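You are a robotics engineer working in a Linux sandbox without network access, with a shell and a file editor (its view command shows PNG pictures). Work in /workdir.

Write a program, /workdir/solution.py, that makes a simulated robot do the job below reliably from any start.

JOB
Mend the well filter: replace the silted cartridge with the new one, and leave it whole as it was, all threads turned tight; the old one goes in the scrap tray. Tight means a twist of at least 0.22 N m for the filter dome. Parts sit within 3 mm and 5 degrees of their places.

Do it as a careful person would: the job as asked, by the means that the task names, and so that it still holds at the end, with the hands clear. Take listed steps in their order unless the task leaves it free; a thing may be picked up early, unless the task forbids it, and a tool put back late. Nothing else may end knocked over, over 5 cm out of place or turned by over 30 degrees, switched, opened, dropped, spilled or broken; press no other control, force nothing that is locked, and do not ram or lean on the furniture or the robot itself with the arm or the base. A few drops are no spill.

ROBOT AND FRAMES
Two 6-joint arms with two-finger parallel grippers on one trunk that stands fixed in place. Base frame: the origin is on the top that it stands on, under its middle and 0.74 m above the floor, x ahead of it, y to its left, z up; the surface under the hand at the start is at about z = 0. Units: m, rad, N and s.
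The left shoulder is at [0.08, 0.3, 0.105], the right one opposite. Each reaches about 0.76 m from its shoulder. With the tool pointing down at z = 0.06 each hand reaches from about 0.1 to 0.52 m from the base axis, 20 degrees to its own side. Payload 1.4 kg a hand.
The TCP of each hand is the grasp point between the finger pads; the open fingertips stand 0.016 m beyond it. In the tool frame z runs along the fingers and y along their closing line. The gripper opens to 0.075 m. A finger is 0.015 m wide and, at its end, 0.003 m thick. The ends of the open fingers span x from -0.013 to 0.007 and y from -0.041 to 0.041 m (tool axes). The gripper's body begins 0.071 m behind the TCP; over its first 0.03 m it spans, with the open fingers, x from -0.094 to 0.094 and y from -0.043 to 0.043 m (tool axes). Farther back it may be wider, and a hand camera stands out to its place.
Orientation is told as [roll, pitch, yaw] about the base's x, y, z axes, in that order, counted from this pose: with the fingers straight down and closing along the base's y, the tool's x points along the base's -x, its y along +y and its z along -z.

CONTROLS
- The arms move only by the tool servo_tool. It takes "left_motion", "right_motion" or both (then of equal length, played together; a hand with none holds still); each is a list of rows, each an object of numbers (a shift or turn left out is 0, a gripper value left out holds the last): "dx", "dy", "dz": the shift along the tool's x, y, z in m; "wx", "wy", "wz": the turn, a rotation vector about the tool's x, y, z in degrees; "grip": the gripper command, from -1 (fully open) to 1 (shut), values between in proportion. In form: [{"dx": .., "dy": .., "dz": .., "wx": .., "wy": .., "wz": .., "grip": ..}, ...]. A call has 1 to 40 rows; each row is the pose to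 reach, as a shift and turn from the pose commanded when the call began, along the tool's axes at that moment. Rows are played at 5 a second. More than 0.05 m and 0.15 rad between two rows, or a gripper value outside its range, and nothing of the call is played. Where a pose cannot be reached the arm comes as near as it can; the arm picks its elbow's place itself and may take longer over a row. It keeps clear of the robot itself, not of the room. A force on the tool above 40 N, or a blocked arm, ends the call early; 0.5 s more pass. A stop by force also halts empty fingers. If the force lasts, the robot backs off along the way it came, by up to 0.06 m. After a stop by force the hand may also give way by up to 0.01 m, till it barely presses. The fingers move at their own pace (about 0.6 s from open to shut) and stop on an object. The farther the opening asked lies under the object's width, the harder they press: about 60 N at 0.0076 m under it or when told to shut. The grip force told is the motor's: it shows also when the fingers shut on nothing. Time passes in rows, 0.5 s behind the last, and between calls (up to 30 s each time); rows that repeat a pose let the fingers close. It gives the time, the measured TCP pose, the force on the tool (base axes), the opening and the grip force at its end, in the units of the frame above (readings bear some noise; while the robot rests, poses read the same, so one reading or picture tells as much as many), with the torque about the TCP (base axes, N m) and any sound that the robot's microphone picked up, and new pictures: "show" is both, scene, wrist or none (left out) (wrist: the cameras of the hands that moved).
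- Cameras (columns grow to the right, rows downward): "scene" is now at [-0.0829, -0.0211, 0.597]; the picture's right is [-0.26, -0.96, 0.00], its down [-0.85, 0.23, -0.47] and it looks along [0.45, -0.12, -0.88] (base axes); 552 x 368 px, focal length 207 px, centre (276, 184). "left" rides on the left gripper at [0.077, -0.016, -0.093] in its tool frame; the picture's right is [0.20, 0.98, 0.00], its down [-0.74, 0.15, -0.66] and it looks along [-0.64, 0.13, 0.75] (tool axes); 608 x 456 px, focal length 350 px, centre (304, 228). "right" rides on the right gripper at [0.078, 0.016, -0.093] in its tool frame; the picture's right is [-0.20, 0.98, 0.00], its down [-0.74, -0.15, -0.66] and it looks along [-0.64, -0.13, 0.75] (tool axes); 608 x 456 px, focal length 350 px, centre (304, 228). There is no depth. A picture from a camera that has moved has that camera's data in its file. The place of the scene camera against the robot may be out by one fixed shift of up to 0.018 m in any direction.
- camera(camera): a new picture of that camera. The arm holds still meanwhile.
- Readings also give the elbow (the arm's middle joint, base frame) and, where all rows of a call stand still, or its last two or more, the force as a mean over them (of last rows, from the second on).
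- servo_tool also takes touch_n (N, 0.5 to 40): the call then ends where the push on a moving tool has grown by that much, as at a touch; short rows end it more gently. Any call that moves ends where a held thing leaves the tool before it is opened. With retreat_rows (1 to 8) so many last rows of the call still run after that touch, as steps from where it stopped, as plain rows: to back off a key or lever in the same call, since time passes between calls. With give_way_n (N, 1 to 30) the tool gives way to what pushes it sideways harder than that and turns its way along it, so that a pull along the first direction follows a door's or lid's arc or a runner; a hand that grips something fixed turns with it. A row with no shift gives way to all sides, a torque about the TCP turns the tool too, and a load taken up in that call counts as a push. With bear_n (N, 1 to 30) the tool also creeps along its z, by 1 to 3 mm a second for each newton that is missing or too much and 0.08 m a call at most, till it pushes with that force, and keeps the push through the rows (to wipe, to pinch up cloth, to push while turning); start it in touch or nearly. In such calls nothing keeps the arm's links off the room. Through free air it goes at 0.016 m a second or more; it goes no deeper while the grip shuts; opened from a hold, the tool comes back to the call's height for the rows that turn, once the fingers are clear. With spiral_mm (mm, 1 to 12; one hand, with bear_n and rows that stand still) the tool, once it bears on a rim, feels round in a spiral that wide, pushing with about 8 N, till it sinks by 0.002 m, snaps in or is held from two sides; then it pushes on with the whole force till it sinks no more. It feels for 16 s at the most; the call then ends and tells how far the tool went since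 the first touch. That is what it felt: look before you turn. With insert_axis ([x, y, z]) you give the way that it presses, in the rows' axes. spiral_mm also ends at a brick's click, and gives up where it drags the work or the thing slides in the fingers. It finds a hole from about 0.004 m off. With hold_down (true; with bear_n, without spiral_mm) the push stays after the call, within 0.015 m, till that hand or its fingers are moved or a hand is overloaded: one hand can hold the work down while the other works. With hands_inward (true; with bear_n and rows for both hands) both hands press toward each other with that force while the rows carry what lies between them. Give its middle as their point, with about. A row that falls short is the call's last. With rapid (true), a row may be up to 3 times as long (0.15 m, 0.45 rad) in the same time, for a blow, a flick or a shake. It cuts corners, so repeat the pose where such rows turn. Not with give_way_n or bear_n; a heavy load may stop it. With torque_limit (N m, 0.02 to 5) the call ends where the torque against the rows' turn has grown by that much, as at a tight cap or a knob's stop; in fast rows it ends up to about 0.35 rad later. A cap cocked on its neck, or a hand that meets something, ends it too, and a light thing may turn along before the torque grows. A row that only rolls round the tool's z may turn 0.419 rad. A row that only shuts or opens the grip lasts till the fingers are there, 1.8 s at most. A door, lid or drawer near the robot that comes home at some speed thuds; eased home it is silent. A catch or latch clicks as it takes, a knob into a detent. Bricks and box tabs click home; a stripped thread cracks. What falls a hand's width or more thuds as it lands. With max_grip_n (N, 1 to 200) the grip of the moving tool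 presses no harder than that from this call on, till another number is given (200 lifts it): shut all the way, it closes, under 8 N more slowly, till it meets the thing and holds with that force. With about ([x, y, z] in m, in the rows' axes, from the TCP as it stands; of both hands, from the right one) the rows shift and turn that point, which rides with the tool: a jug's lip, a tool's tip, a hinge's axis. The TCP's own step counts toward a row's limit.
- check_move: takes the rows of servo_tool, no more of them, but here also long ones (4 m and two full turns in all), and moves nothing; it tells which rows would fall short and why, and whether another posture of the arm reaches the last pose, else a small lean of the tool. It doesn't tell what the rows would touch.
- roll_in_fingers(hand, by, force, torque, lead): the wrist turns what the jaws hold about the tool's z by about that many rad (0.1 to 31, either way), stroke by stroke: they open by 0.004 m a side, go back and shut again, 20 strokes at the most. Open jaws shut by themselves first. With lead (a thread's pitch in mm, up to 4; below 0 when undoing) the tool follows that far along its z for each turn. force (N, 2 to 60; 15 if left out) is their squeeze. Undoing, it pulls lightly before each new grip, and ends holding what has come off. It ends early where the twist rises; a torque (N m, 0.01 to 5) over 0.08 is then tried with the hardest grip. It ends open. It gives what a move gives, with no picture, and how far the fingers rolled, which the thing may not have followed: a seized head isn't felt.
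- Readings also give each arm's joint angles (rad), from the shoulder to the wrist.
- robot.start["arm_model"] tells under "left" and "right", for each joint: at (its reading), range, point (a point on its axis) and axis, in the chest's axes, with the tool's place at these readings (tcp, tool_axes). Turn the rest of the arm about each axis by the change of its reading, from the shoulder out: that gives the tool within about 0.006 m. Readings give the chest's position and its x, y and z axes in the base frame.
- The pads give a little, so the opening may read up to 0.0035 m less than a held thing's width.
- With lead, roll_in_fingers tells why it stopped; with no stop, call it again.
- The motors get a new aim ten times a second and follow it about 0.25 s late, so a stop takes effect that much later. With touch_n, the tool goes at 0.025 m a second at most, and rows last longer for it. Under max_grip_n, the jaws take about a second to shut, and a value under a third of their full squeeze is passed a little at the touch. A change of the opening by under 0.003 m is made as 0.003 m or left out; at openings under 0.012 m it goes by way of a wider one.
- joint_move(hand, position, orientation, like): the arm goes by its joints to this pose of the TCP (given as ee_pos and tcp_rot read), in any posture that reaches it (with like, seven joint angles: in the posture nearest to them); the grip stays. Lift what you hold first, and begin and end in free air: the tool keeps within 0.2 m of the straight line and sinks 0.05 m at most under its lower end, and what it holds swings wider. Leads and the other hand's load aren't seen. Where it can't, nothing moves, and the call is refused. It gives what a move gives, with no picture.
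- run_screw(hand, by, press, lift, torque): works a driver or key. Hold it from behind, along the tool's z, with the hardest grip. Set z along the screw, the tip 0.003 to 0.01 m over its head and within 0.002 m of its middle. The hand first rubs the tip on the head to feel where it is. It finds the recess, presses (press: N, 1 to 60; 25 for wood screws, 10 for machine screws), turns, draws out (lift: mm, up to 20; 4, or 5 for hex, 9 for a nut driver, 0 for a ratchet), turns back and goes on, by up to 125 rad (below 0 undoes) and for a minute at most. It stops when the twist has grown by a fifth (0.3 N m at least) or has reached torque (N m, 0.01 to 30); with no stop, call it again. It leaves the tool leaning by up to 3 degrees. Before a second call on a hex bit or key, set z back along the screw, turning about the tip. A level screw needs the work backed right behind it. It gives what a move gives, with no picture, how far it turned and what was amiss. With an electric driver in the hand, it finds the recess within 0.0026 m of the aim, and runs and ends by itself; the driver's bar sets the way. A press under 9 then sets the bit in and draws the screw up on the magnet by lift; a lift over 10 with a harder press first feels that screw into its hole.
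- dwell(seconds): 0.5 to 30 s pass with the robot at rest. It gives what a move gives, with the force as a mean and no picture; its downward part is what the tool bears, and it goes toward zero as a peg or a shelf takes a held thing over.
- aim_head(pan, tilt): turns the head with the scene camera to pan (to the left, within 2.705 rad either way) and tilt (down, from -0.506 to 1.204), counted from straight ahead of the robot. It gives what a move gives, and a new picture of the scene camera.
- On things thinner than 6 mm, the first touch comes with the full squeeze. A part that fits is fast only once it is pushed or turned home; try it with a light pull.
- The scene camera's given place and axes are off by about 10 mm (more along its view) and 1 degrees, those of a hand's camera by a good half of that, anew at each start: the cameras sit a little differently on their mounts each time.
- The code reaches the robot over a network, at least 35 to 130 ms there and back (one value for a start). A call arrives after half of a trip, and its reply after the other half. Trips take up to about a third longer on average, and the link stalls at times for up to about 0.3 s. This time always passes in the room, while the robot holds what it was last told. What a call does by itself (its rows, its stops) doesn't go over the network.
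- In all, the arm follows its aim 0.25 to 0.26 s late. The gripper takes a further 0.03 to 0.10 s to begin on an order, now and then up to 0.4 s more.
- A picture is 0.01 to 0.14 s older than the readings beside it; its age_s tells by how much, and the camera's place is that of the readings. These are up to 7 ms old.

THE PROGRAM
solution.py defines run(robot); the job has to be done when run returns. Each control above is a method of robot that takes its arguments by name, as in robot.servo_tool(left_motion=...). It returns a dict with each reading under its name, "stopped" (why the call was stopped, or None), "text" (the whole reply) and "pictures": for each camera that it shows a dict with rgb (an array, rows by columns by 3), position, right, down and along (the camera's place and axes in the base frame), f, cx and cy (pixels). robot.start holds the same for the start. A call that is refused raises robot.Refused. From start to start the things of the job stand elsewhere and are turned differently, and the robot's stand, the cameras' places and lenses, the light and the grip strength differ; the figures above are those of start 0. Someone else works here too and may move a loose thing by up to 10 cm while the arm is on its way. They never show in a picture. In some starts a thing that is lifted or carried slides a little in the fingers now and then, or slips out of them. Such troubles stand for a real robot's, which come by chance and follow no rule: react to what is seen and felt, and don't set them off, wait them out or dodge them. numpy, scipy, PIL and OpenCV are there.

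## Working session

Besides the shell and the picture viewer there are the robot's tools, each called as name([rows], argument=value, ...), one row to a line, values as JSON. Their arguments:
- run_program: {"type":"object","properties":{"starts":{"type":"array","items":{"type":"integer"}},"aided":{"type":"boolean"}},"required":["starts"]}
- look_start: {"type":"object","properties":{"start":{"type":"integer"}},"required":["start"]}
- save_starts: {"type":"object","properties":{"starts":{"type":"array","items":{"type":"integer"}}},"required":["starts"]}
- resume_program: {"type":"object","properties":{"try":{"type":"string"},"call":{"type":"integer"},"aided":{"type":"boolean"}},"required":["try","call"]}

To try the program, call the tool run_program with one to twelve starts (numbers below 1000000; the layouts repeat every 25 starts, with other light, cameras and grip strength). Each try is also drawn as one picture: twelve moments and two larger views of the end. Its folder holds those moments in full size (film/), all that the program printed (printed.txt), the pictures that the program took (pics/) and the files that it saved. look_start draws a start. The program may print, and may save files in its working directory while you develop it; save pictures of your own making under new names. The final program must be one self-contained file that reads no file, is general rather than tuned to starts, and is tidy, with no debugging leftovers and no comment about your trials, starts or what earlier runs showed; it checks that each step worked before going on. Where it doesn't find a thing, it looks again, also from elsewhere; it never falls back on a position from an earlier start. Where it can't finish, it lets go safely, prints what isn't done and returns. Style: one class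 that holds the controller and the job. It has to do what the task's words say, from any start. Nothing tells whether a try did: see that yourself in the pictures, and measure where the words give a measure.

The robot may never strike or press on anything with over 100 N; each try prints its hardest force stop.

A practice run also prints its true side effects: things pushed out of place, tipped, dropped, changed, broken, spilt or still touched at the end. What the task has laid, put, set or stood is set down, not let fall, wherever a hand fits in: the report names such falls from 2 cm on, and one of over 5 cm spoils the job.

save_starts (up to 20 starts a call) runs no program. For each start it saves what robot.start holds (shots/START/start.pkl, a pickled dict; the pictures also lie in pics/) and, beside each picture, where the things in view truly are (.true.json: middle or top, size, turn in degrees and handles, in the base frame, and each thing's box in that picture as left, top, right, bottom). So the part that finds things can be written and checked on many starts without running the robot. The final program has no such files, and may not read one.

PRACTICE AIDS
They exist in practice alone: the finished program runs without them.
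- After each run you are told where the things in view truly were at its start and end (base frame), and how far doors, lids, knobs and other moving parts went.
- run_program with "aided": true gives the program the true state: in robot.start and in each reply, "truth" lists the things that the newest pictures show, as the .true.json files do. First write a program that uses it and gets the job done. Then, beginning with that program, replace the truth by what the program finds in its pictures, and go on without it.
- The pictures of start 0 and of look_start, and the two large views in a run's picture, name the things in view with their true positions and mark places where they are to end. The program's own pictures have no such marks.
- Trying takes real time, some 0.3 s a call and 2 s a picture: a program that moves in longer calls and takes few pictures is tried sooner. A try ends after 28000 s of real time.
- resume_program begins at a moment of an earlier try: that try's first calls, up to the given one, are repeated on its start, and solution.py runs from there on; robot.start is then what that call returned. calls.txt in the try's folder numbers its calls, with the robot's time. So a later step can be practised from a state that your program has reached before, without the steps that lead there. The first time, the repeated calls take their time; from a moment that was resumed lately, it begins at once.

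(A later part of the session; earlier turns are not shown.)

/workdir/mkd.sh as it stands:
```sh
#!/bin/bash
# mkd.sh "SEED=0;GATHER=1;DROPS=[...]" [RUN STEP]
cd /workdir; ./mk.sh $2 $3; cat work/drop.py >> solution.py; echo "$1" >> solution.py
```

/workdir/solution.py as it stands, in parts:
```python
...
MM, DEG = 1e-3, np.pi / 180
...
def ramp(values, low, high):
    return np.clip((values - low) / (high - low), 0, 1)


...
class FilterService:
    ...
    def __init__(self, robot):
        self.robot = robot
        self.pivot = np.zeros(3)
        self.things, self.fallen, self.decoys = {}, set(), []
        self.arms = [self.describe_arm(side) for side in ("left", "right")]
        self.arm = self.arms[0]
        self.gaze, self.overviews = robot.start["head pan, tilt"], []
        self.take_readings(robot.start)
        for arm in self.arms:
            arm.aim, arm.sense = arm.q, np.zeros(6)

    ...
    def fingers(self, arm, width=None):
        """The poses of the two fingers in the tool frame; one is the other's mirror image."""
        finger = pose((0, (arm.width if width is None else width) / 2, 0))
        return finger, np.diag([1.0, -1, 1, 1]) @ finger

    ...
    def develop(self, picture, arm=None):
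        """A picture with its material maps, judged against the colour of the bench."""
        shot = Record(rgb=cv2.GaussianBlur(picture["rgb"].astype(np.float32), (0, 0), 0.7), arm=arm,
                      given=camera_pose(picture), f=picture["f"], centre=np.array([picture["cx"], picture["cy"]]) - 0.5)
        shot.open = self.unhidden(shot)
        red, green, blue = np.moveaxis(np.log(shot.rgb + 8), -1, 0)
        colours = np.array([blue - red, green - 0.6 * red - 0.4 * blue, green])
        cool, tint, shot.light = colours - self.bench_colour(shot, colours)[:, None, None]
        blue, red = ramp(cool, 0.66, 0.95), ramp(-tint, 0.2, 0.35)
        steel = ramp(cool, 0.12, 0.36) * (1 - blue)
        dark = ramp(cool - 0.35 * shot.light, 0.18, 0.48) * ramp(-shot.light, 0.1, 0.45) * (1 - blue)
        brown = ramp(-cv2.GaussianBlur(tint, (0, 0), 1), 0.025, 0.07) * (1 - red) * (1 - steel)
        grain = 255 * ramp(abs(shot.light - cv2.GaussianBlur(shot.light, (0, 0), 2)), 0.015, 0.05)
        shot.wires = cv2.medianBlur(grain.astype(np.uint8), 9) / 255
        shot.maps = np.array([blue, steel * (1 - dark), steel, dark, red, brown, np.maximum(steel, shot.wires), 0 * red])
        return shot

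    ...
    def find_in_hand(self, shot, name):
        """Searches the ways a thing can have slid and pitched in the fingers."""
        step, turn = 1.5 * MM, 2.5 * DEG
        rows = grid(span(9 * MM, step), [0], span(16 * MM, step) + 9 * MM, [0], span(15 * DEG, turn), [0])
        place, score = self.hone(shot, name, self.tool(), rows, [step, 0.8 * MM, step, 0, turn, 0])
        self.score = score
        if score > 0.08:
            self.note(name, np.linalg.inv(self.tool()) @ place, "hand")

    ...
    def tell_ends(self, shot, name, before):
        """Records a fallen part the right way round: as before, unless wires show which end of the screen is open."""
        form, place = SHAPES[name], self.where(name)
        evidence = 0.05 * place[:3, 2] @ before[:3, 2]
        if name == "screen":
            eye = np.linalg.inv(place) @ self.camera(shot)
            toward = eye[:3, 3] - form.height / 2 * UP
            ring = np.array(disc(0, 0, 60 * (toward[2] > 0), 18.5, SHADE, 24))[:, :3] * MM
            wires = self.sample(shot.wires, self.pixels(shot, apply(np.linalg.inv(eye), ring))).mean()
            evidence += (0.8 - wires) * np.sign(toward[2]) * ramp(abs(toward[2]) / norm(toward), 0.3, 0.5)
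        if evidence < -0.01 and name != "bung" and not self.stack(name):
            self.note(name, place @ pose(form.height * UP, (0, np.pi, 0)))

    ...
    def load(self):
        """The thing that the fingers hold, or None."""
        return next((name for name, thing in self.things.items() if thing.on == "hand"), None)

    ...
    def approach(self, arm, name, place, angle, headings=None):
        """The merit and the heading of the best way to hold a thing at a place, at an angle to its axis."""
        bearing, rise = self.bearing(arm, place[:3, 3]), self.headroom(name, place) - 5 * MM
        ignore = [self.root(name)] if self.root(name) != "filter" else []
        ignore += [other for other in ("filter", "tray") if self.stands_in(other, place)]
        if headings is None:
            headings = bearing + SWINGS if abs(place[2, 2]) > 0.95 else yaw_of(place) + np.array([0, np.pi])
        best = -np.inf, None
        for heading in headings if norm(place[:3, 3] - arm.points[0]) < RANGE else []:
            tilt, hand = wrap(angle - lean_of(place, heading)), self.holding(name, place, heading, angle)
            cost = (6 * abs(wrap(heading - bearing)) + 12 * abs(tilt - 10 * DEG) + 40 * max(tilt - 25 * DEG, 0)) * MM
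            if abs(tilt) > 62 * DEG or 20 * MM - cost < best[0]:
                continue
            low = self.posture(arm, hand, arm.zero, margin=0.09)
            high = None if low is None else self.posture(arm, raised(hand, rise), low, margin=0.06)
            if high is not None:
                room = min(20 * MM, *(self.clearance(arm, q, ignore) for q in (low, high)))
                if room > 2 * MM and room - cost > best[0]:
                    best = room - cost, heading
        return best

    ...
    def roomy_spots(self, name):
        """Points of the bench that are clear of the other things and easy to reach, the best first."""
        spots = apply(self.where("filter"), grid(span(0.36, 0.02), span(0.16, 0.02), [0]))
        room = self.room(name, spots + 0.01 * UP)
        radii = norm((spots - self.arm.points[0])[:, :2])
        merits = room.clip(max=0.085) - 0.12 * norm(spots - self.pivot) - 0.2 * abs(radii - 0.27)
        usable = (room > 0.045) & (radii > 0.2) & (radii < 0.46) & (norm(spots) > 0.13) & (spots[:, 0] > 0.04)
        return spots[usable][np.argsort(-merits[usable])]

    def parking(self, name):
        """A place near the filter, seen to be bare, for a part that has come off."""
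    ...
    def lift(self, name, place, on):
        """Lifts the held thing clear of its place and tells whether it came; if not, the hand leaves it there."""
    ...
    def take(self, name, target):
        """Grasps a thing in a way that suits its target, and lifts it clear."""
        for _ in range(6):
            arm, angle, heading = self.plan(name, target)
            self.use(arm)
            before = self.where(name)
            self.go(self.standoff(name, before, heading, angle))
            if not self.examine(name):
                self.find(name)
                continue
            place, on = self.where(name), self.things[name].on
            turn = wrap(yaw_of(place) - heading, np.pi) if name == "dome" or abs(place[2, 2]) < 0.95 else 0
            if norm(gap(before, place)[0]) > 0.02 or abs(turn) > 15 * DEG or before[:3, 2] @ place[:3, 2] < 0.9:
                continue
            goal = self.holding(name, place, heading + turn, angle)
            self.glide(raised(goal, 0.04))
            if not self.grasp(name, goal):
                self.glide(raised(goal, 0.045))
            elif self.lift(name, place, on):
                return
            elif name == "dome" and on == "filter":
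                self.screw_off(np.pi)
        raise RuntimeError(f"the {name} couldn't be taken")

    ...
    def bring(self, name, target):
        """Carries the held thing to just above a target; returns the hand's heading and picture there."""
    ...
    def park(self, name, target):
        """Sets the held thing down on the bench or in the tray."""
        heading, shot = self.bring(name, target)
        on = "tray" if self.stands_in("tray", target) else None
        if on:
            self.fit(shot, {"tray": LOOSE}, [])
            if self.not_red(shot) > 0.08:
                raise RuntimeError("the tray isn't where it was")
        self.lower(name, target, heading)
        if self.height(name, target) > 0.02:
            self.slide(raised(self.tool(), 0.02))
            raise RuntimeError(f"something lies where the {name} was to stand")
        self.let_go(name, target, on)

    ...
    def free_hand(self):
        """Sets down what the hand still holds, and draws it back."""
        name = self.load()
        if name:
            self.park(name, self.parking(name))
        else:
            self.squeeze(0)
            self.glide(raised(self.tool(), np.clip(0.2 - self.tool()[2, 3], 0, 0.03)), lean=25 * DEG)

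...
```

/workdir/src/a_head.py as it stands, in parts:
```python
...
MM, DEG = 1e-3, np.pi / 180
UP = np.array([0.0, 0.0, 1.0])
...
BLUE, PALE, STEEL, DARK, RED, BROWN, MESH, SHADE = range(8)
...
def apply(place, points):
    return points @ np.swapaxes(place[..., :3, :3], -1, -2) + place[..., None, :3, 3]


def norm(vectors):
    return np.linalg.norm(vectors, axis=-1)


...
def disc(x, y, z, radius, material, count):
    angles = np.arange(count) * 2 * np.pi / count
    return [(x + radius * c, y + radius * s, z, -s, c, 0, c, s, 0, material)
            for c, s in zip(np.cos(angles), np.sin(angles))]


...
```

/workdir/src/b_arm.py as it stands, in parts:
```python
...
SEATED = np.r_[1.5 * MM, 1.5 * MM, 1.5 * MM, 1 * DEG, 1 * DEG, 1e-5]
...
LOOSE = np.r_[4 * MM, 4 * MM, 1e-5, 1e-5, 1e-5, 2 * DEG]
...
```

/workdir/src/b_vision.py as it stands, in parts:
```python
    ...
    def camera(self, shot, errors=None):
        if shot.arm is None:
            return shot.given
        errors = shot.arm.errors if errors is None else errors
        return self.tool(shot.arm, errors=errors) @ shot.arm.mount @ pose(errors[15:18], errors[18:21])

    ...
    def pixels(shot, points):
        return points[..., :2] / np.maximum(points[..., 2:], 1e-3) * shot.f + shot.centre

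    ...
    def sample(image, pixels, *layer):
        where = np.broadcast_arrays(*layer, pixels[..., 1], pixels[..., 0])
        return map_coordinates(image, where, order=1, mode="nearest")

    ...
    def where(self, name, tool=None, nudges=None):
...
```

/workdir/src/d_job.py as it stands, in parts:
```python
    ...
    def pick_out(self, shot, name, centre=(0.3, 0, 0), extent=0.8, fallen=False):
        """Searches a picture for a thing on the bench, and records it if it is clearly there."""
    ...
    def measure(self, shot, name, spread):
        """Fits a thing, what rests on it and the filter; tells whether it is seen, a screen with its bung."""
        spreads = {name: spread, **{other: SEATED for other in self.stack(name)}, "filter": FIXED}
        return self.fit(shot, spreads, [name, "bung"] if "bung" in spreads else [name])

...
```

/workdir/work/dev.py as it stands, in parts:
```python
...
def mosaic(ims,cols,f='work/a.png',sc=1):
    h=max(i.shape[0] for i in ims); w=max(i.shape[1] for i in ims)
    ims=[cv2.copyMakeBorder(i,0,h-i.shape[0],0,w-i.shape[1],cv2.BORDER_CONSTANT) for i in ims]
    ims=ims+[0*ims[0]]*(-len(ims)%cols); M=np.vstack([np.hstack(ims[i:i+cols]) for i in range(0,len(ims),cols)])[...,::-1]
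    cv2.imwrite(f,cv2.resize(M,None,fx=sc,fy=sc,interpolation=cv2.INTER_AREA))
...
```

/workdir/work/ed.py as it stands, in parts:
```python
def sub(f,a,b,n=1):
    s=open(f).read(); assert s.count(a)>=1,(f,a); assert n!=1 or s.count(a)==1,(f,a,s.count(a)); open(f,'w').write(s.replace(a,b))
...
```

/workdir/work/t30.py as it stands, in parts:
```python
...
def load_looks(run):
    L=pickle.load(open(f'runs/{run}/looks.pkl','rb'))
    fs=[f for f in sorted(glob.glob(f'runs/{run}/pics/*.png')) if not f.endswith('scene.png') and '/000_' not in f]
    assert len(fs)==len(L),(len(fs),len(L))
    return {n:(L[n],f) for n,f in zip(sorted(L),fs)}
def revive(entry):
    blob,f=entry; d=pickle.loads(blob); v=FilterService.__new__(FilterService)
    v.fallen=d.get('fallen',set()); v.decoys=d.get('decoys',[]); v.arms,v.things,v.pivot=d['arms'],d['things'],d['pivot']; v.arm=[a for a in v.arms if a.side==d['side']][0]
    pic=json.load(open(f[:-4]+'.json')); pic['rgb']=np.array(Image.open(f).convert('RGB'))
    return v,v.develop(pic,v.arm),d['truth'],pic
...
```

```bash
cd /workdir && cat work/drop.py work/debug.py work/ed.py work/t30.py work/t113.py lq.sh chk.sh; ls runs | tail -30; df -h /workdir | tail -1
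```

```text
# ======================================================== practice harness: lets parts fall
import random
_DROP=Record(on=False,names=[])
def _callD(old,v,control,**k):
    if _DROP.on and control=='servo_tool':
        rows=k[v.arm.side+'_motion']; _DROP.on=False
        n=random.randint(min(3,len(rows)-1),max(min(11,len(rows)-3),3)); rows[:]=rows[:n+1]+[dict(rows[min(n,len(rows)-1)])]
        for r in rows[max(n-1,0):]: r['grip']=-1
        r=old(v,control,**k); r['stopped']='left'; _DROP.n=len(rows); return r
    return old(v,control,**k)
_wrap('call',_callD)
def _bringD(old,v,name,target):
    if _DROP.names and _DROP.names[0]==name: _DROP.names.pop(0); _DROP.on=True
    elif _DROP.names and _DROP.names[0]=='skip '+name: _DROP.names.pop(0)
    return old(v,name,target)
_wrap('bring',_bringD)
def _workD(old,v):
    random.seed(int(abs(v.robot.start['left_ee_pos'][2])*1e6)+SEED)
    _DROP.names=list(random.choice(DROPS)); _say('drops',_DROP.names)
    if not GATHER: return old(v)
    v.survey_the_bench(); v.unscrew_the_dome(); v.set_the_dome_aside()
    v.set_on("screen", v.seat("screen"), "filter"); v.note("bung", pose(SEATS["bung"] * UP), "screen")
    def lose(name,dest):
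        try: t=dest(); v.take(name,t); v.bring(name,t)
        except RuntimeError as e: _say('lost',name,e)
        v.free_hand(); v.retire(); v.overlook()
        for n in v.stack(name)+[name]: v.things.pop(n)
    lose('screen',lambda:v.parking('screen'))
    v.set_on("old cartridge", v.seat("old cartridge"), "filter")
    lose('old cartridge',v.scrap_place)
    lose('new cartridge',lambda:v.seat('new cartridge'))
    for s in v.lookouts(): pass
    for n in ('screen','bung','old cartridge','new cartridge'):
        t=_true(v,n); _say('TRUE',n,t,_D.truth.get(_TN[n][0]))
        if t is None or t[0][2]<-0.05: continue
        print(n,np.round(t[0]*1e3),t[1])
        p=t[0]*[1,1,0]; b=v.bearing(v.arm,p)
        for g in (v.viewpoint(p),hand_pose(p+0.11*UP-0.03*direction(b),b,12*DEG),hand_pose(p+0.11*UP-0.03*direction(b+1),b+1,10*DEG)):
            if v.travel(g): _say('CLOSE',n); v.look(); v.overlook()
    v.retire(); v.overlook(); pickle.dump({n:(_true(v,n),_D.truth.get(_TN[n][0])) for n in _TN},open('final.pkl','wb'))
_wrap('work',_workD)


# ======================================================== development hooks
import pickle, time, traceback, os
np.set_printoptions(suppress=True, linewidth=200, precision=1)
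_TN={'dome':('filter dome',.0485),'screen':('wire screen',.0305),'bung':('sealing bung',.017),'old cartridge':('silted cartridge',.035),'new cartridge':('new cartridge',.035),'tray':('scrap tray',.0175)}
_D=Record(n=0,truth={},T0=None,log=open('log.txt','w'),t0=time.time(),k=0,moves=[],looks={})
def _say(*a): print(_D.n,*a,file=_D.log,flush=True)
def _true(v,name):
    t=_D.truth.get(_TN.get(name,('',))[0])
    if not t or _D.T0 is None or 'filter' not in v.things: return None
    W=v.where('filter')@np.linalg.inv(_D.T0)
    return apply(W,np.array([t['centre']]))[0],t.get('tilt'),t['yaw']*DEG+yaw_of(W)
def _err(v,name):
    t=_true(v,name)
    if t is None or name not in v.things: return ''
    P=v.where(name); c=apply(P,np.array([[0,0,_TN[name][1]]]))[0]
    return f"err{(c-t[0])*1e3} tilt {np.degrees(np.arccos(min(1,P[2,2]))):.1f}/{t[1]}"+(f" dyaw {wrap(yaw_of(P)-t[2],np.pi)/DEG:.0f} true {wrap(t[2]-yaw_of(v.where('filter')))/DEG:.0f}" if name in('dome','tray') else '')
def _wrap(name,fn):
    old=getattr(FilterService,name); f=lambda self,*a,**k:fn(old,self,*a,**k); f.__name__=name; setattr(FilterService,name,f)
def _call(old,v,control,**k):
    _D.n+=1; q0,aim0=v.arm.q,v.arm.aim; r=old(v,control,**k)
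    for t in r.get('truth',[]):
        if 'centre' in t:
            o=_D.truth.get(t['name']); _D.truth[t['name']]=t
    if control=='servo_tool':
        _D.moves.append((v.arm.side,_D.n,q0,aim0,v.arm.q,k)); h=v.arm.side; T=v.tool(); held=v.stack('hand')
        extra=[l for l in r['text'].split('\n') if not l.startswith(('clock','left_','right_','chest','head pan','left joints','right joints','stops so'))]
        tr=''.join(f" <{n[:4]} {_err(v,n)}>" for n in held if _true(v,n) and n!='bung' and _TN[n][0] in [t['name'] for t in r.get('truth',[])])
        _say(f"  t={r['clock']:.0f} {h[0]} n={len(k[h+'_motion'])}",*[f"{a}={b}" for a,b in k.items() if not a.endswith(('motion','axis'))],(T[:3,3]-v.pivot)*1e3,f"yaw {yaw_of(T)/DEG:.0f} tilt {np.degrees(np.arccos(min(1,-T[2,2]))):.1f}",'F',np.round(r[h+'_ft_force']).astype(int),'Mz',r[h+'_moment'][2],'w',r[h+'_grip_width'],tr,*[e[:190] for e in extra if e.strip()])
    return r
_wrap('call',_call)
def _look(old,v):
    _D.n+=1; _D.looks[_D.n]=pickle.dumps(dict(arms=v.arms,side=v.arm.side,things=v.things,pivot=v.pivot,fallen=v.fallen,decoys=v.decoys,truth={n:_true(v,n) for n in _TN})); return old(v)
_wrap('look',_look)
def _fit(old,v,shot,spreads,*a,**k):
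    before={n:v.where(n) for n in spreads if n in v.things}; T=v.tool()
    ok=old(v,shot,spreads,*a,**k); name=next(iter(spreads))
    _say('  fit',ok,{n[:6]:round(float(c),2) for n,c in getattr(v,'clarity',{}).items()},'tool',gap(T,v.tool())[0]*1e3,'moved',(gap(before[name],v.where(name))[0]*1e3 if name in before else ''),_err(v,name))
    im=(255*(shot.rgb/255.)**0.8).astype(np.uint8); view=np.linalg.inv(v.camera(shot))
    B=[(n,view@v.where(n)) for n in v.things]+[('finger',view@v.tool(shot.arm)@f) for f in v.fingers(shot.arm)]
    for n,p in B:
        seen,px,_=[x[0] for x in v.project(shot,SHAPES[n],p[None])]
        for u in px[v.in_sight(shot,seen,px,B)]: cv2.circle(im,u.round().astype(int),1 if n==name else 0,(0,255,0) if ok else (255,0,255),-1)
    cv2.imwrite(f'fit{_D.n:04d}.jpg',im[...,::-1]); return ok
_wrap('fit',_fit)
def _search(old,v,shot,name,*a,**k):
    P,s=old(v,shot,name,*a,**k); _say('  search',name,round(np.degrees(np.arccos(min(1,P[2,2])))),'hand' if shot.arm else 'scene',round(float(s),2),(P[:3,3]-v.pivot)*1e3,round(yaw_of(P)/DEG)); return P,s
_wrap('search',_search)
def _fmt(x):
    if isinstance(x,np.ndarray) and x.shape==(4,4): return f"@{x[:3,3]*1e3}"
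    if isinstance(x,Record): return getattr(x,'side','shot')
    if isinstance(x,(float,np.floating)): return f"{x:.3f}"
    if isinstance(x,(list,tuple)): return '('+' '.join(map(_fmt,x))+')'
    return str(x)
def _trace(name,show_in=True):
    def fn(old,v,*a,**k):
        if show_in: _say(name.upper(),*map(_fmt,a),f"[{time.time()-_D.t0:.0f}s]")
        r=old(v,*a,**k)
        if r is not None and r is not True: _say(name,'->',_fmt(r))
        return r
    if hasattr(FilterService,name): _wrap(name,fn)
for _n in 'calibrate back_off retire find take park scrap insert bring lower grasp lift let_go free_hand screw_on screw_off scrap_place track_down halfway roll_out'.split(): _trace(_n)
for _n in 'plan parking travel twist bear not_red comes_off'.split(): _trace(_n,False)
def _fih(old,v,shot,name):
    b=v.things[name].place; e0=_err(v,name); old(v,shot,name); s=v.score; a=v.things[name].place; g=pose(SHAPES[name].grip)
    _say('  inhand',name,round(float(s),2),'slid',gap(b@g,a@g)[0]*1e3,f"{gap(b,a)[1][1]/DEG:.1f}",'was',e0,'now',_err(v,name)); return s
_wrap('find_in_hand',_fih)
def _study(old,v,shot,name):
    ok=old(v,shot,name); P=v.where(name)
    _say('  study',name,ok,getattr(v,'scores',''),(v.middle(name)-v.pivot)*1e3,'axis',P[:3,2]*10,_err(v,name))
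    im=(255*(shot.rgb/255.)**0.8).astype(np.uint8)
    for u in v.project(shot,SHAPES[name],(np.linalg.inv(v.camera(shot))@P)[None])[1][0]:
        if abs(u).max()<3000: cv2.circle(im,u.round().astype(int),1,(0,255,0) if ok else (255,0,255),-1)
    cv2.imwrite(f'study{_D.n:04d}.jpg',im[...,::-1]); return ok
_wrap('study',_study)
def _step(name):
    def fn(old,v,*a,**k):
        d={k:x for k,x in vars(v).items() if k!='robot' and k not in _STEPS}; d['reply']={k:x for k,x in d['reply'].items() if k!='pictures'}; d['overviews']=d['overviews'][-1:]
        pickle.dump((d,_D.n,_D.T0,_D.truth),open(f'state_{name}.pkl','wb')); _say('=====',name); return old(v,*a,**k)
    _wrap(name,fn)
_STEPS='survey_the_bench unscrew_the_dome set_the_dome_aside set_the_screen_aside take_out_the_old_cartridge fit_the_new_cartridge refit_the_screen refit_the_bung refit_the_dome tighten_the_dome'.split()
for _n in _STEPS: _step(_n)
def run(robot):
    try:
        if 'RESUME' in globals():
            d,_D.n,_D.T0,_D.truth=pickle.load(open(f'/workdir/runs/{RESUME[0]}/state_{RESUME[1]}.pkl','rb'))
            v=FilterService.__new__(FilterService); v.fallen,v.decoys=set(),[]; vars(v).update(d); v.robot=robot
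            for n in _STEPS[:_STEPS.index(RESUME[1])]: setattr(v,n,lambda:None)
            if 'LOOK' in globals():
                d=pickle.loads(pickle.load(open(f'/workdir/runs/{RESUME[0]}/looks.pkl','rb'))[LOOK]); _D.n=LOOK-1
                v.arms,v.things=d['arms'],d['things']; v.arm=[a for a in v.arms if a.side==d['side']][0]; v.fallen=set(d.get('fallen',()))|set(FALLEN)
                def first(): _say('=====',RESUME[1]); eval(FIRST,globals(),dict(v=v))
                first.__name__=RESUME[1]; setattr(v,RESUME[1],first)
        else:
            v=FilterService(robot)
            for t in robot.start.get('truth',[]):
                if 'centre' in t: _D.truth[t['name']]=t
            if 'filter dome' in _D.truth: t=_D.truth['filter dome']; _D.T0=upright([*t['centre'][:2],0],_D.truth.get('wire screen',t)['yaw']*DEG)
        if 'LAST' in globals():
            for n in _STEPS[_STEPS.index(LAST)+1:]: setattr(v,n,lambda:None)
        v.work()
    except Exception:
        _say(traceback.format_exc()); print(traceback.format_exc()[-700:])
    pickle.dump(_D.looks,open('looks.pkl','wb')); pickle.dump(_D.moves,open('moves.pkl','wb'))
    print('calls',_D.n,'real',round(time.time()-_D.t0))
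def sub(f,a,b,n=1):
    s=open(f).read(); assert s.count(a)>=1,(f,a); assert n!=1 or s.count(a)==1,(f,a,s.count(a)); open(f,'w').write(s.replace(a,b))
A,B,V,C,D='src/a_head.py','src/b_arm.py','src/b_vision.py','src/c_motion.py','src/d_job.py'
def cut(f,a,b,new):
    s=open(f).read(); i=s.index(a); j=s.index(b,i); open(f,'w').write(s[:i]+new+s[j:])
exec(open('work/dev.py').read())
from PIL import Image
def load_looks(run):
    L=pickle.load(open(f'runs/{run}/looks.pkl','rb'))
    fs=[f for f in sorted(glob.glob(f'runs/{run}/pics/*.png')) if not f.endswith('scene.png') and '/000_' not in f]
    assert len(fs)==len(L),(len(fs),len(L))
    return {n:(L[n],f) for n,f in zip(sorted(L),fs)}
def revive(entry):
    blob,f=entry; d=pickle.loads(blob); v=FilterService.__new__(FilterService)
    v.fallen=d.get('fallen',set()); v.decoys=d.get('decoys',[]); v.arms,v.things,v.pivot=d['arms'],d['things'],d['pivot']; v.arm=[a for a in v.arms if a.side==d['side']][0]
    pic=json.load(open(f[:-4]+'.json')); pic['rgb']=np.array(Image.open(f).convert('RGB'))
    return v,v.develop(pic,v.arm),d['truth'],pic
def state(run,step):
    d,*_=pickle.load(open(f'runs/{run}/state_{step}.pkl','rb')); v=FilterService.__new__(FilterService); v.fallen=set(); v.decoys=[]; vars(v).update(d); return v
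exec(open('work/t30.py').read())
import re
ims=[]
for run in sys.argv[1:]:
    L=load_looks(run); log=open(f'runs/{run}/log.txt').read()
    for m in re.finditer(r'^(\d+)\s+study screen True',log,re.M):
        n=int(m.group(1)); v,shot,truth,pic=revive(L[n]); v.study(shot,'screen'); place=v.where('screen')
        eye=np.linalg.inv(place)@v.camera(shot); toward=eye[:3,3]-0.03*UP; out=[]
        for r in (17,20,23):
            ring=np.array(disc(0,0,60*(toward[2]>0),r,SHADE,90))[:,:3]*MM; px=v.pixels(shot,apply(np.linalg.inv(eye),ring))
            l=v.sample(shot.light,px); d=abs(l-np.roll(l,2)); out.append(np.percentile(d,[50,70]))
        c=px.mean(0).astype(int); im=cv2.getRectSubPix(pic['rgb'],(110,110),c.astype(float)); im=cv2.resize(im,None,fx=2,fy=2,interpolation=cv2.INTER_CUBIC)
        for u in (px[::6]-c+55)*2: cv2.circle(im,u.round().astype(int),1,(0,255,0),-1)
        cv2.putText(im,f"{run[-3:]} {n} c{abs(toward[2])/norm(toward):.2f}",(2,14),0,0.5,(255,255,0),1)
        cv2.putText(im,' '.join(f"{o[0]*100:.0f}/{o[1]*100:.0f}" for o in out),(2,212),0,0.55,(255,255,0),2); ims.append(im)
mosaic(ims,7)
#!/bin/bash
# lq.sh run from to: log lines by call number, without the servo lines unless they carry a message
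awk -v a=$2 -v b=$3 '$1>=a && $1<=b' /workdir/runs/$1/log.txt | sed 's/  */ /g; s/\[ /[/g; s/ \]/]/g; s/ \[[0-9]*s\]//; s/(.* hand): the force on the tool//; s/old cartridge/old/g; s/new cartridge/new/g' | grep -v "^[0-9]* t=.* w [0-9.]* *\(<[^>]*> *\)*$" | grep -v "search .* hand 0.0\|bear -> \|LOWER\|bring ->\|PARK\|INSERT\|LIFT" | cut -c1-${4:-150}
#!/bin/bash
# chk.sh 040: odd messages in a batch
cd /workdir; python - "$1" <<'P'
import glob,re,sys,collections
for f in sorted(glob.glob(f'runs/{sys.argv[1]}_start*/log.txt')):
    C=collections.Counter(); s=open(f).read()
    for l in s.split('\n'):
        m=re.search(r' w [0-9.]+ (.*)',l)
        if m:
            t=re.sub(r'<[^>]*>','',m.group(1)).strip()
            if t and not re.search('changed by as much|torque grew',t): C[re.sub(r'-?[0-9.]+','#',t)[:70]]+=1
    C['fit False']=s.count('fit False'); C['FIND']=s.count(' FIND ')-1; C['notravel']=s.count('travel -> False'); C['nograsp']=s.count('grasp -> False'); C['nolift']=s.count('lift -> False'); C['spiral']=s.count('spiral_mm')
    mz=re.findall(r'Mz ([-\d.]+) w 0.01',s)
    print(f.split('/')[1],'Mz',mz[-1:],{k:v for k,v in C.items() if v})
P
047_start121
048_start121
049_start121
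050_start112
051_start112
052_start121
053_start287
053_start288
053_start289
053_start290
053_start291
053_start292
053_start293
053_start294
053_start295
053_start296
053_start297
053_start298
054_start126
054_start128
054_start130
054_start131
054_start133
054_start135
054_start136
054_start138
054_start141
054_start143
054_start147
054_start149
/dev/vda        252G   12G   70G  14% /
```

```bash
cd /workdir && for s in 126 128 130 131 133 135 136 138 141 143 147 149; do echo "== $s: $(grep -m1 drops runs/054_start$s/log.txt)"; cat runs/054_start$s/printed.txt | cut -c1-170; done; grep -n "=====\|TAKE\|PARK\|INSERT\|HALFWAY\|halfway\|FREE\|TRACK\|ROLL\|plan ->\|parking ->" runs/054_start131/log.txt | cut -c1-150 | tail -50
```

```text
== 126: 0 drops ['skip screen', 'screen']
Trying again, because the screen slipped out of the fingers.
calls 257 real 815
== 128: 0 drops ['skip screen', 'screen']
Trying again, because the screen slipped out of the fingers.
Trying again, because no hand can take the screen where it has to go.
calls 272 real 809
== 130: 0 drops ['old cartridge', 'new cartridge']
Trying again, because the old cartridge slipped out of the fingers.
Trying again, because the old cartridge is nowhere to be seen.
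Trying again, because the old cartridge is nowhere to be seen.
Trying again, because the old cartridge is nowhere to be seen.
Trying again, because the old cartridge is nowhere to be seen.
Trying again, because the new cartridge slipped out of the fingers.
Trying again, because the new cartridge doesn't go into its seat.
Trying again, because there is no clear way for the arm.
Trying again, because there is no clear way for the arm.
Trying again, because there is no clear way for the arm.
Stopped, because there is no clear way for the arm. Not done: fit the new cartridge, refit the screen, refit the bung, <lambda>, <lambda>, scrap the old cartridge
calls 377 real 1295
== 131: 0 drops ['old cartridge', 'new cartridge']
Trying again, because the old cartridge slipped out of the fingers.
Trying again, because there is no clear way for the arm.
Trying again, because the old cartridge can't be brought to its place.
Trying again, because the old cartridge can't be brought to its place.
Trying again, because the old cartridge can't be brought to its place.
Stopped, because the old cartridge can't be brought to its place. Not done: take out the old cartridge, fit the new cartridge, refit the screen, refit the bung, <lambda>,
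calls 210 real 662
== 133: 0 drops ['old cartridge', 'new cartridge']
Trying again, because the old cartridge slipped out of the fingers.
Trying again, because the new cartridge slipped out of the fingers.
Trying again, because no hand can take the new cartridge where it has to go.
calls 318 real 901
== 135: 0 drops ['skip screen', 'screen']
Trying again, because the screen slipped out of the fingers.
Trying again, because no hand can take the screen where it has to go.
Trying again, because the screen couldn't be taken.
Trying again, because the screen doesn't go into its seat.
Trying again, because there is no room to set the screen down.
Stopped, because there is no room to set the screen down. Not done: refit the screen, refit the bung, <lambda>, <lambda>, scrap the old cartridge
calls 400 real 1597
== 136: 0 drops ['old cartridge', 'new cartridge']
Trying again, because the old cartridge slipped out of the fingers.
Trying again, because the new cartridge slipped out of the fingers.
Trying again, because no hand can take the new cartridge where it has to go.
calls 323 real 911
== 138: 0 drops ['old cartridge', 'new cartridge']
Trying again, because the old cartridge slipped out of the fingers.
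Trying again, because the new cartridge slipped out of the fingers.
Trying again, because the new cartridge is nowhere to be seen.
Trying again, because the new cartridge is nowhere to be seen.
Trying again, because the new cartridge is nowhere to be seen.
Trying again, because the new cartridge is nowhere to be seen.
Stopped, because the new cartridge is nowhere to be seen. Not done: fit the new cartridge, refit the screen, refit the bung, <lambda>, <lambda>, scrap the old cartridge
calls 334 real 958
== 141: 0 drops ['skip screen', 'screen']
Trying again, because the screen slipped out of the fingers.
Trying again, because there is no clear way to a place of rest.
calls 307 real 1062
== 143: 0 drops ['skip screen', 'screen']
Trying again, because the screen slipped out of the fingers.
Trying again, because no hand can take the screen where it has to go.
calls 273 real 775
== 147: 0 drops ['old cartridge', 'new cartridge']
Trying again, because the old cartridge slipped out of the fingers.
Trying again, because no hand can get at the old cartridge.
Trying again, because the new cartridge slipped out of the fingers.
Trying again, because no hand can take the new cartridge where it has to go.
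calls 372 real 1117
== 149: 0 drops ['screen']
Trying again, because the screen slipped out of the fingers.
Trying again, because a pose is out of the arm's reach.
Trying again, because no hand can take the screen where it has to go.
Trying again, because no hand can take the screen where it has to go.
Trying again, because no hand can take the screen where it has to go.
Stopped, because no hand can take the screen where it has to go. Not done: set the screen aside, take out the old cartridge, fit the new cartridge, refit the screen, refi
calls 222 real 815
2:0 ===== survey_the_bench
37:21 ===== unscrew_the_dome
115:82 ===== set_the_dome_aside
117:83 parking -> @[ 324.  -333.8    0. ]
118:83 TAKE dome @[ 324.  -333.8    0. ] [311s]
119:83 plan -> (right 0.332 0.625)
138:97 PARK dome @[ 324.  -333.8    0. ] [336s]
162:113 ===== set_the_screen_aside
164:114 parking -> @[156.7 -21.4   0. ]
165:114 TAKE screen @[156.7 -21.4   0. ] [369s]
166:114 plan -> (right 0.175 0.635)
183:128 PARK screen @[156.7 -21.4   0. ] [400s]
206:144 ===== take_out_the_old_cartridge
212:146 TAKE old cartridge @[ 465.1 -422.4    4. ] [463s]
213:146 plan -> (right 0.279 0.635)
231:161 PARK old cartridge @[ 465.1 -422.4    4. ] [495s]
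235:163 FREE_HAND [506s]
238:165 TRACK_DOWN old cartridge [508s]
271:179 HALFWAY old cartridge [548s]
273:180 parking -> @[129.5 120.2   0. ]
274:180 halfway -> @[163.9 120.2  24. ]
275:180 TAKE old cartridge @[163.9 120.2  24. ] [558s]
276:180 plan -> (right -1.571 0.915)
295:194 PARK old cartridge @[163.9 120.2  24. ] [590s]
300:195 FREE_HAND [599s]
302:196 parking -> @[129.5 120.2   0. ]
303:196 PARK old cartridge @[129.5 120.2   0. ] [612s]
306:197 FREE_HAND [614s]
308:198 parking -> @[129.5 120.2   0. ]
309:198 PARK old cartridge @[129.5 120.2   0. ] [618s]
312:199 FREE_HAND [621s]
314:200 parking -> @[129.5 120.2   0. ]
315:200 PARK old cartridge @[129.5 120.2   0. ] [625s]
318:201 FREE_HAND [628s]
320:202 parking -> @[129.5 120.2   0. ]
321:202 PARK old cartridge @[129.5 120.2   0. ] [632s]
324:203 FREE_HAND [635s]
326:204 parking -> @[129.5 120.2   0. ]
327:204 PARK old cartridge @[129.5 120.2   0. ] [639s]
334:207 FREE_HAND [654s]
```

```bash
cd /workdir && cat > work/t114.py <<'E'
exec(open('work/t30.py').read())
import re
ims=[]
for run in sys.argv[1:]:
    L=load_looks(run); log=open(f'runs/{run}/log.txt').read()
    ns=[int(m.group(1)) for m in re.finditer(r"^(\d+)\s+fit True \{'screen'",log,re.M)]
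    for n in ns[:2]:
        v,shot,truth,pic=revive(L[n])
        if not v.measure(shot,'screen',SEATED): 
            if not (v.pick_out(shot,'screen',v.where('screen')[:3,3],0.15) and v.measure(shot,'screen',LOOSE)): continue
        place=v.where('screen')
        eye=np.linalg.inv(place)@v.camera(shot); toward=eye[:3,3]-0.03*UP; out=[]
        for r in (25.5,):
            pts=np.array(disc(0,0,60,r,SHADE,110))[:,:3]*MM; px=v.pixels(shot,apply(np.linalg.inv(eye),pts))
            near=(pts[:,:2]@toward[:2])>0
            l=v.sample(shot.light,px); d=abs(l-np.roll(l,2))[near]; out.append(np.percentile(d,[50,70]))
        c=px.mean(0).astype(int); im=cv2.getRectSubPix(pic['rgb'],(150,150),c.astype(float)); im=cv2.resize(im,None,fx=1.4,fy=1.4,interpolation=cv2.INTER_CUBIC)
        for u in (px[::6]-c+75)*1.4: cv2.circle(im,u.round().astype(int),1,(0,255,0),-1)
        cv2.putText(im,f"{run[-3:]} {n} c{abs(toward[2])/norm(toward):.2f}",(2,14),0,0.5,(255,255,0),1)
        cv2.putText(im,' '.join(f"{o[0]*100:.1f}/{o[1]*100:.1f}" for o in out),(2,202),0,0.55,(255,255,0),2); ims.append(im)
mosaic(ims,7)
E
cat work/dev.py | head -30; python work/t114.py 054_start126 054_start128 054_start130 054_start131 054_start133 054_start135 054_start136 054_start138 054_start141 054_start143 054_start147
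```

```text
import pickle,json,glob,time,sys,os
src=''.join(open(f).read() for f in sorted(glob.glob('/workdir/src/*.py')))
exec(compile(src,'src','exec'))
np.set_printoptions(suppress=True,linewidth=170,precision=3)
def shot_start(s):
    st=pickle.load(open(f'shots/{s}/start.pkl','rb'))
    T={t['name']:t for f in glob.glob(f'shots/{s}/pics/*.true.json') for t in json.load(open(f))['things']}
    return st,T
def mosaic(ims,cols,f='work/a.png',sc=1):
    h=max(i.shape[0] for i in ims); w=max(i.shape[1] for i in ims)
    ims=[cv2.copyMakeBorder(i,0,h-i.shape[0],0,w-i.shape[1],cv2.BORDER_CONSTANT) for i in ims]
    ims=ims+[0*ims[0]]*(-len(ims)%cols); M=np.vstack([np.hstack(ims[i:i+cols]) for i in range(0,len(ims),cols)])[...,::-1]
    cv2.imwrite(f,cv2.resize(M,None,fx=sc,fy=sc,interpolation=cv2.INTER_AREA))
def draw(v,shot,name,place,im,col=(255,0,0),sc=1):
    _,px,_=v.project(shot,SHAPES[name],(np.linalg.inv(v.camera(shot))@place)[None])
    for p in px[0]:
        if abs(p).max()<3000: cv2.circle(im,((p+0.5)*sc-0.5).round().astype(int),0 if sc==1 else 1,col,-1)
FIXED=np.array([1e-5]*6)
def replay(n):
    """service, log entries and true camera poses (board frame) of a multi-view run"""
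    h,O,yaw,L,ps=pickle.load(open(f'work/ba_{n}.pkl','rb')); s=int(n.split('start')[1]) if 'start' in n else 0
    st,_=shot_start(s%25); v=FilterService(Record(start=st)); v.arm=[a for a in v.arms if a.side==h][0]
    v.frame=np.linalg.inv(upright(O,yaw)); v.note('filter',np.eye(4))
    C=[v.frame@framed(c,R.T) for c,R in ps]
    v.arm.mount=np.linalg.inv(v.reading(L[0],h))@framed(L[0]['pictures'][h]['position'],[L[0]['pictures'][h][a] for a in('right','down','along')])
    return v,L,C
def zoom(v,shot,rgb,names,centre,half=110,sc=4):
    view=np.linalg.inv(v.camera(shot)); m=v.pixels(shot,apply(view,np.array([centre]))[0]); o=m-half
    im=cv2.warpAffine(rgb,np.array([[sc,0,-o[0]*sc],[0,sc,-o[1]*sc]]),(2*half*sc,)*2,flags=cv2.INTER_CUBIC); im=(255*(im/255.)**0.7).astype(np.uint8)
    B=[(n,view@v.where(n)) for n in v.things]+[('finger',view@v.tool(shot.arm)@f) for f in v.fingers(shot.arm)]Traceback (most recent call last):
  File "/workdir/work/t114.py", line 21, in <module>
    mosaic(ims,7)
    ~~~~~~^^^^^^^
  File "<string>", line 10, in mosaic
ValueError: max() iterable argument is empty
```

```bash
cd /workdir && grep "fit True" runs/054_start126/log.txt | cut -c1-120 | sed -n 20,40p; sed -i "s/fit True \\\\{'screen'/fit True \\\\{[^}]*'bung'/" work/t114.py; grep finditer work/t114.py;  python work/t114.py 054_start126 054_start128 054_start130 054_start131 054_start133 054_start135 054_start136 054_start138 054_start141 054_start143 054_start147
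```

```text
53   fit True {'filter': 0.89, 'dome': 0.87} tool [0. 0. 0.] moved [0. 0. 0.] err[-0.4  0.1 -0.4] tilt 0.2/0 dyaw -0 tru
62   fit True {'filter': 0.9, 'dome': 0.83} tool [ 0.2  0.  -0. ] moved [-0.4  0.1  0.1] err[-0.3 -0.1  0.2] tilt 0.2/0 
62   fit True {'filter': 0.93, 'dome': 0.89} tool [ 0.  0. -0.] moved [0.  0.1 0. ] err[-0.2 -0.   0.2] tilt 0.2/0 dyaw 
70   fit True {'filter': 0.9, 'dome': 0.87} tool [ 0.1  0.2 -0. ] moved [-0.5  0.2  0.3] err[-0.4 -0.  -0.2] tilt 0.3/0 
70   fit True {'filter': 0.9, 'dome': 0.85} tool [0. 0. 0.] moved [0. 0. 0.] err[-0.4  0.  -0.2] tilt 0.3/0 dyaw -0 true
79   fit True {'filter': 0.92, 'dome': 0.82} tool [-0.1  0.3  0. ] moved [ 0.  -0.6  0.3] err[-0.9 -0.6 -0.2] tilt 0.1/0
79   fit True {'filter': 0.93, 'dome': 0.83} tool [-0.   0.1  0. ] moved [0. 0. 0.] err[-0.9 -0.6 -0.2] tilt 0.1/0 dyaw 
107   fit True {'filter': 0.0, 'dome': 0.89} tool [ 0.1 -0.1 -0.4] moved [1.1 0.1 0. ] err[-1.   0.4 -0.5] tilt 0.0/0 dy
107   fit True {'filter': 0.0, 'dome': 0.92} tool [-0.  -0.1 -0. ] moved [-0.1 -0.1  0. ] err[-1.   0.4 -0.5] tilt 0.1/0
110   fit True {'filter': 0.93, 'screen': 0.75, 'bung': 0.92} tool [ 0.3 -0.4 -0.2] moved [-1.  -0.8  0.1] err[-1.  -0.8
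138   fit True {'filter': 0.0, 'screen': 0.76, 'bung': 0.85} tool [ 0.5  0.1 -1.4] moved [-0.4 -3.4  0. ] err[ 1.7 -2.1 
140   fit True {'filter': 0.0, 'tray': 0.82} tool [ 0.2 -0.   0.6] moved [-1.6  0.9 -0. ] err[-3.1 -0.1 -0.5] tilt 0.0/0
142   fit True {'filter': 0.94, 'old ca': 0.91} tool [ 0.2 -0.1 -0.1] moved [ 0.6 -0.5 -0.3] err[-0.4 -0.5 -0.3] tilt 0.
157   fit True {'tray': 0.96} tool [ 0.  -0.   0.1] moved [-0.5  0.5 -0. ] err[-3.6  0.4 -0.5] tilt 0.0/0 dyaw -0 true 0
174   fit True {'filter': 0.0, 'tray': 0.96, 'old ca': 0.93} tool [ 0.  -0.2  0.2] moved [-2.2  3.  -0. ] err[-3.   0.6 
177   fit True {'filter': 0.4, 'new ca': 0.83} tool [-0.4  0.3  0.7] moved [-3.2  1.9 -0. ] err[-1.  -0.9 -0. ] tilt 0.0
203   fit True {'filter': 0.95, 'new ca': 0.76} tool [ 0.1 -0.3  0.1] moved [-0.1  0.2 -1. ] err[-0.9 -0.6 -1. ] tilt 0.
205   fit True {'filter': 0.0, 'screen': 0.81, 'bung': 0.9} tool [ 0.1  0.  -0.5] moved [-0.3 -2.   0. ] err[ 0.4 -2.2 -
226   fit True {'filter': 0.8, 'screen': 0.79, 'bung': 0.85} tool [ 0.   0.  -0.3] moved [-1.1 -1.6  0. ] err[-1.6 -0.9 
254   fit True {'filter': 0.92, 'screen': 0.8, 'bung': 0.92} tool [-0.3  0.4 -0. ] moved [-0.3 -0.5  0.5] err[-1.2 -0.5 
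    ns=[int(m.group(1)) for m in re.finditer(r"^(\d+)\s+fit True \{[^}]*'bung'",log,re.M)]
```

View /workdir/work/a.png

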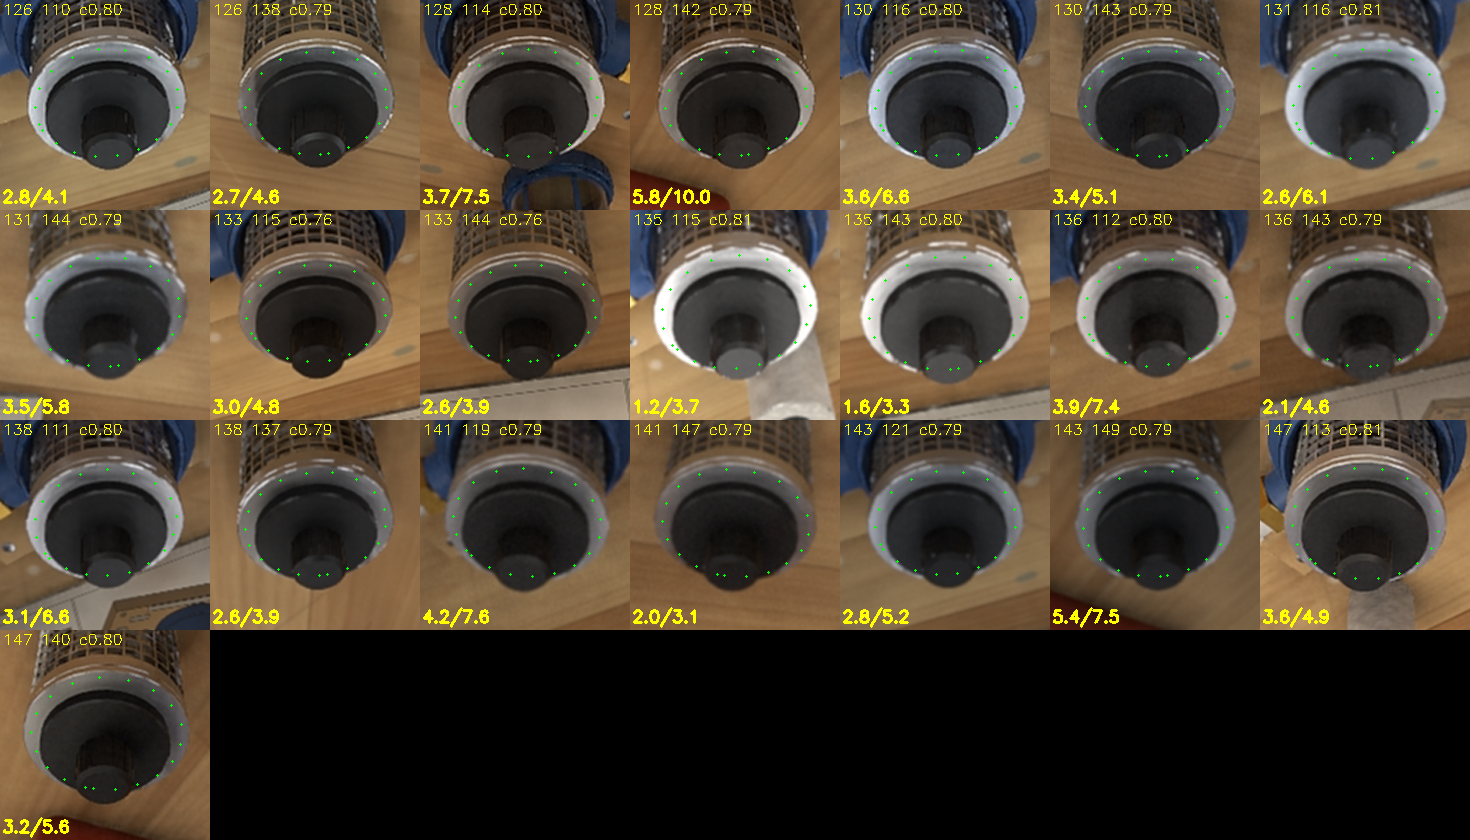

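```bash
cd /workdir && cat > work/e70.py <<'E'
exec(open('work/ed.py').read())
sub(V,'''            ring = np.array(disc(0, 0, 60 * (toward[2] > 0), 18.5, SHADE, 24))[:, :3] * MM
            wires = self.sample(shot.wires, self.pixels(shot, apply(np.linalg.inv(eye), ring))).mean()
            evidence += (0.8 - wires) * np.sign(toward[2]) * ramp(abs(toward[2]) / norm(toward), 0.3, 0.5)
''','''            ring = np.array(disc(0, 0, 60 * (toward[2] > 0), 20, SHADE, 90))[:, :3] * MM
            light = self.sample(shot.light, self.pixels(shot, apply(np.linalg.inv(eye), ring)))
            smooth = 0.5 - 10 * np.median(abs(light - np.roll(light, 2)))
            evidence += smooth * np.sign(toward[2]) * ramp(abs(toward[2]) / norm(toward), 0.3, 0.5)
''')
sub(V,'''        shot.wires = cv2.medianBlur(grain.astype(np.uint8), 9) / 255
        shot.maps = np.array([blue, steel * (1 - dark), steel, dark, red, brown, np.maximum(steel, shot.wires), 0 * red])
''','''        wires = cv2.medianBlur(grain.astype(np.uint8), 9) / 255
        shot.maps = np.array([blue, steel * (1 - dark), steel, dark, red, brown, np.maximum(steel, wires), 0 * red])
''')
sub(V,'''        """Searches the ways a thing can have slid and pitched in the fingers."""
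''','''        """Searches the ways a thing can have slid and pitched in the fingers; a screen held across shows none."""
        if name == "screen" and abs(self.things[name].place[2, 2]) < 0.7:
            return
''')
sub(C,"            if abs(tilt) > 62 * DEG or","            if abs(tilt) > (42 if \"filter\" in ignore else 62) * DEG or")
sub(B,'''        self.things, self.fallen, self.decoys = {}, set(), []
''','''        self.things, self.fallen, self.decoys, self.shunned, self.origin = {}, set(), [], [], None
''')
sub(D,'''            elif self.lift(name, place, on):
                return
''','''            elif self.lift(name, place, on):
                self.origin = None if on else place
                return
''')
sub(D,'''        """Sets down what the hand still holds, and draws it back."""
        name = self.load()
        if name:
            self.park(name, self.parking(name))
''','''        """Sets down what the hand still holds, at best where on the bench it came from, and draws the hand back."""
        name, origin, self.origin = self.load(), self.origin, None
        if name:
            self.park(name, self.parking(name) if origin is None else origin)
''')
sub(D,'''        heading, shot = self.bring(name, target)
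        on = "tray" if''','''        self.shunned.append(target[:3, 3])
        heading, shot = self.bring(name, target)
        self.shunned.pop()
        on = "tray" if''')
sub(D,'''        """Sets the held thing down on the bench or in the tray."""''','''        """Sets the held thing down on the bench or in the tray; a spot that it doesn't get to stays shunned."""''')
sub(D,'''        return spots[usable][np.argsort(-merits[usable])]
''','''        for spot in self.shunned:
            usable &= norm((spots - spot)[:, :2]) > 0.05
        return spots[usable][np.argsort(-merits[usable])]
''')
E
python work/e70.py; sed -i 's/v.fallen,v.decoys=set(),\[\];/v.fallen,v.decoys,v.shunned,v.origin=set(),[],[],None;/' work/debug.py; sed -i 's/v.decoys=d.get(.decoys.,\[\]);/& v.shunned=[]; v.origin=None;/; s/v.decoys=\[\]; vars/v.decoys=[]; v.shunned=[]; v.origin=None; vars/' work/t30.py
./mkd.sh "SEED=2;GATHER=0;LAST='refit_the_bung';DROPS=[['old cartridge','new cartridge'],['screen'],['skip screen','screen'],['dome','old cartridge'],['screen']]"; tail -3 solution.py
```

```text
    v.retire(); v.overlook(); pickle.dump({n:(_true(v,n),_D.truth.get(_TN[n][0])) for n in _TN},open('final.pkl','wb'))
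_wrap('work',_workD)
SEED=2;GATHER=0;LAST='refit_the_bung';DROPS=[['old cartridge','new cartridge'],['screen'],['skip screen','screen'],['dome','old cartridge'],['screen']]
```

```bash
cd /workdir && cat > work/e71.py <<'E'
exec(open('work/ed.py').read())
sub(D,'''            usable &= norm((spots - spot)[:, :2]) > 0.05
''','''            merits -= norm((spots - spot)[:, :2]) < 0.05
''')
sub(D,"a spot that it doesn't get to stays shunned.","a spot that it doesn't get to is shunned.")
E
python work/e71.py; ./mkd.sh "SEED=2;GATHER=0;LAST='refit_the_bung';DROPS=[['old cartridge','new cartridge'],['screen'],['skip screen','screen'],['dome','old cartridge'],['screen']]"; tail -1 solution.py
```

```text
SEED=2;GATHER=0;LAST='refit_the_bung';DROPS=[['old cartridge','new cartridge'],['screen'],['skip screen','screen'],['dome','old cartridge'],['screen']]
```

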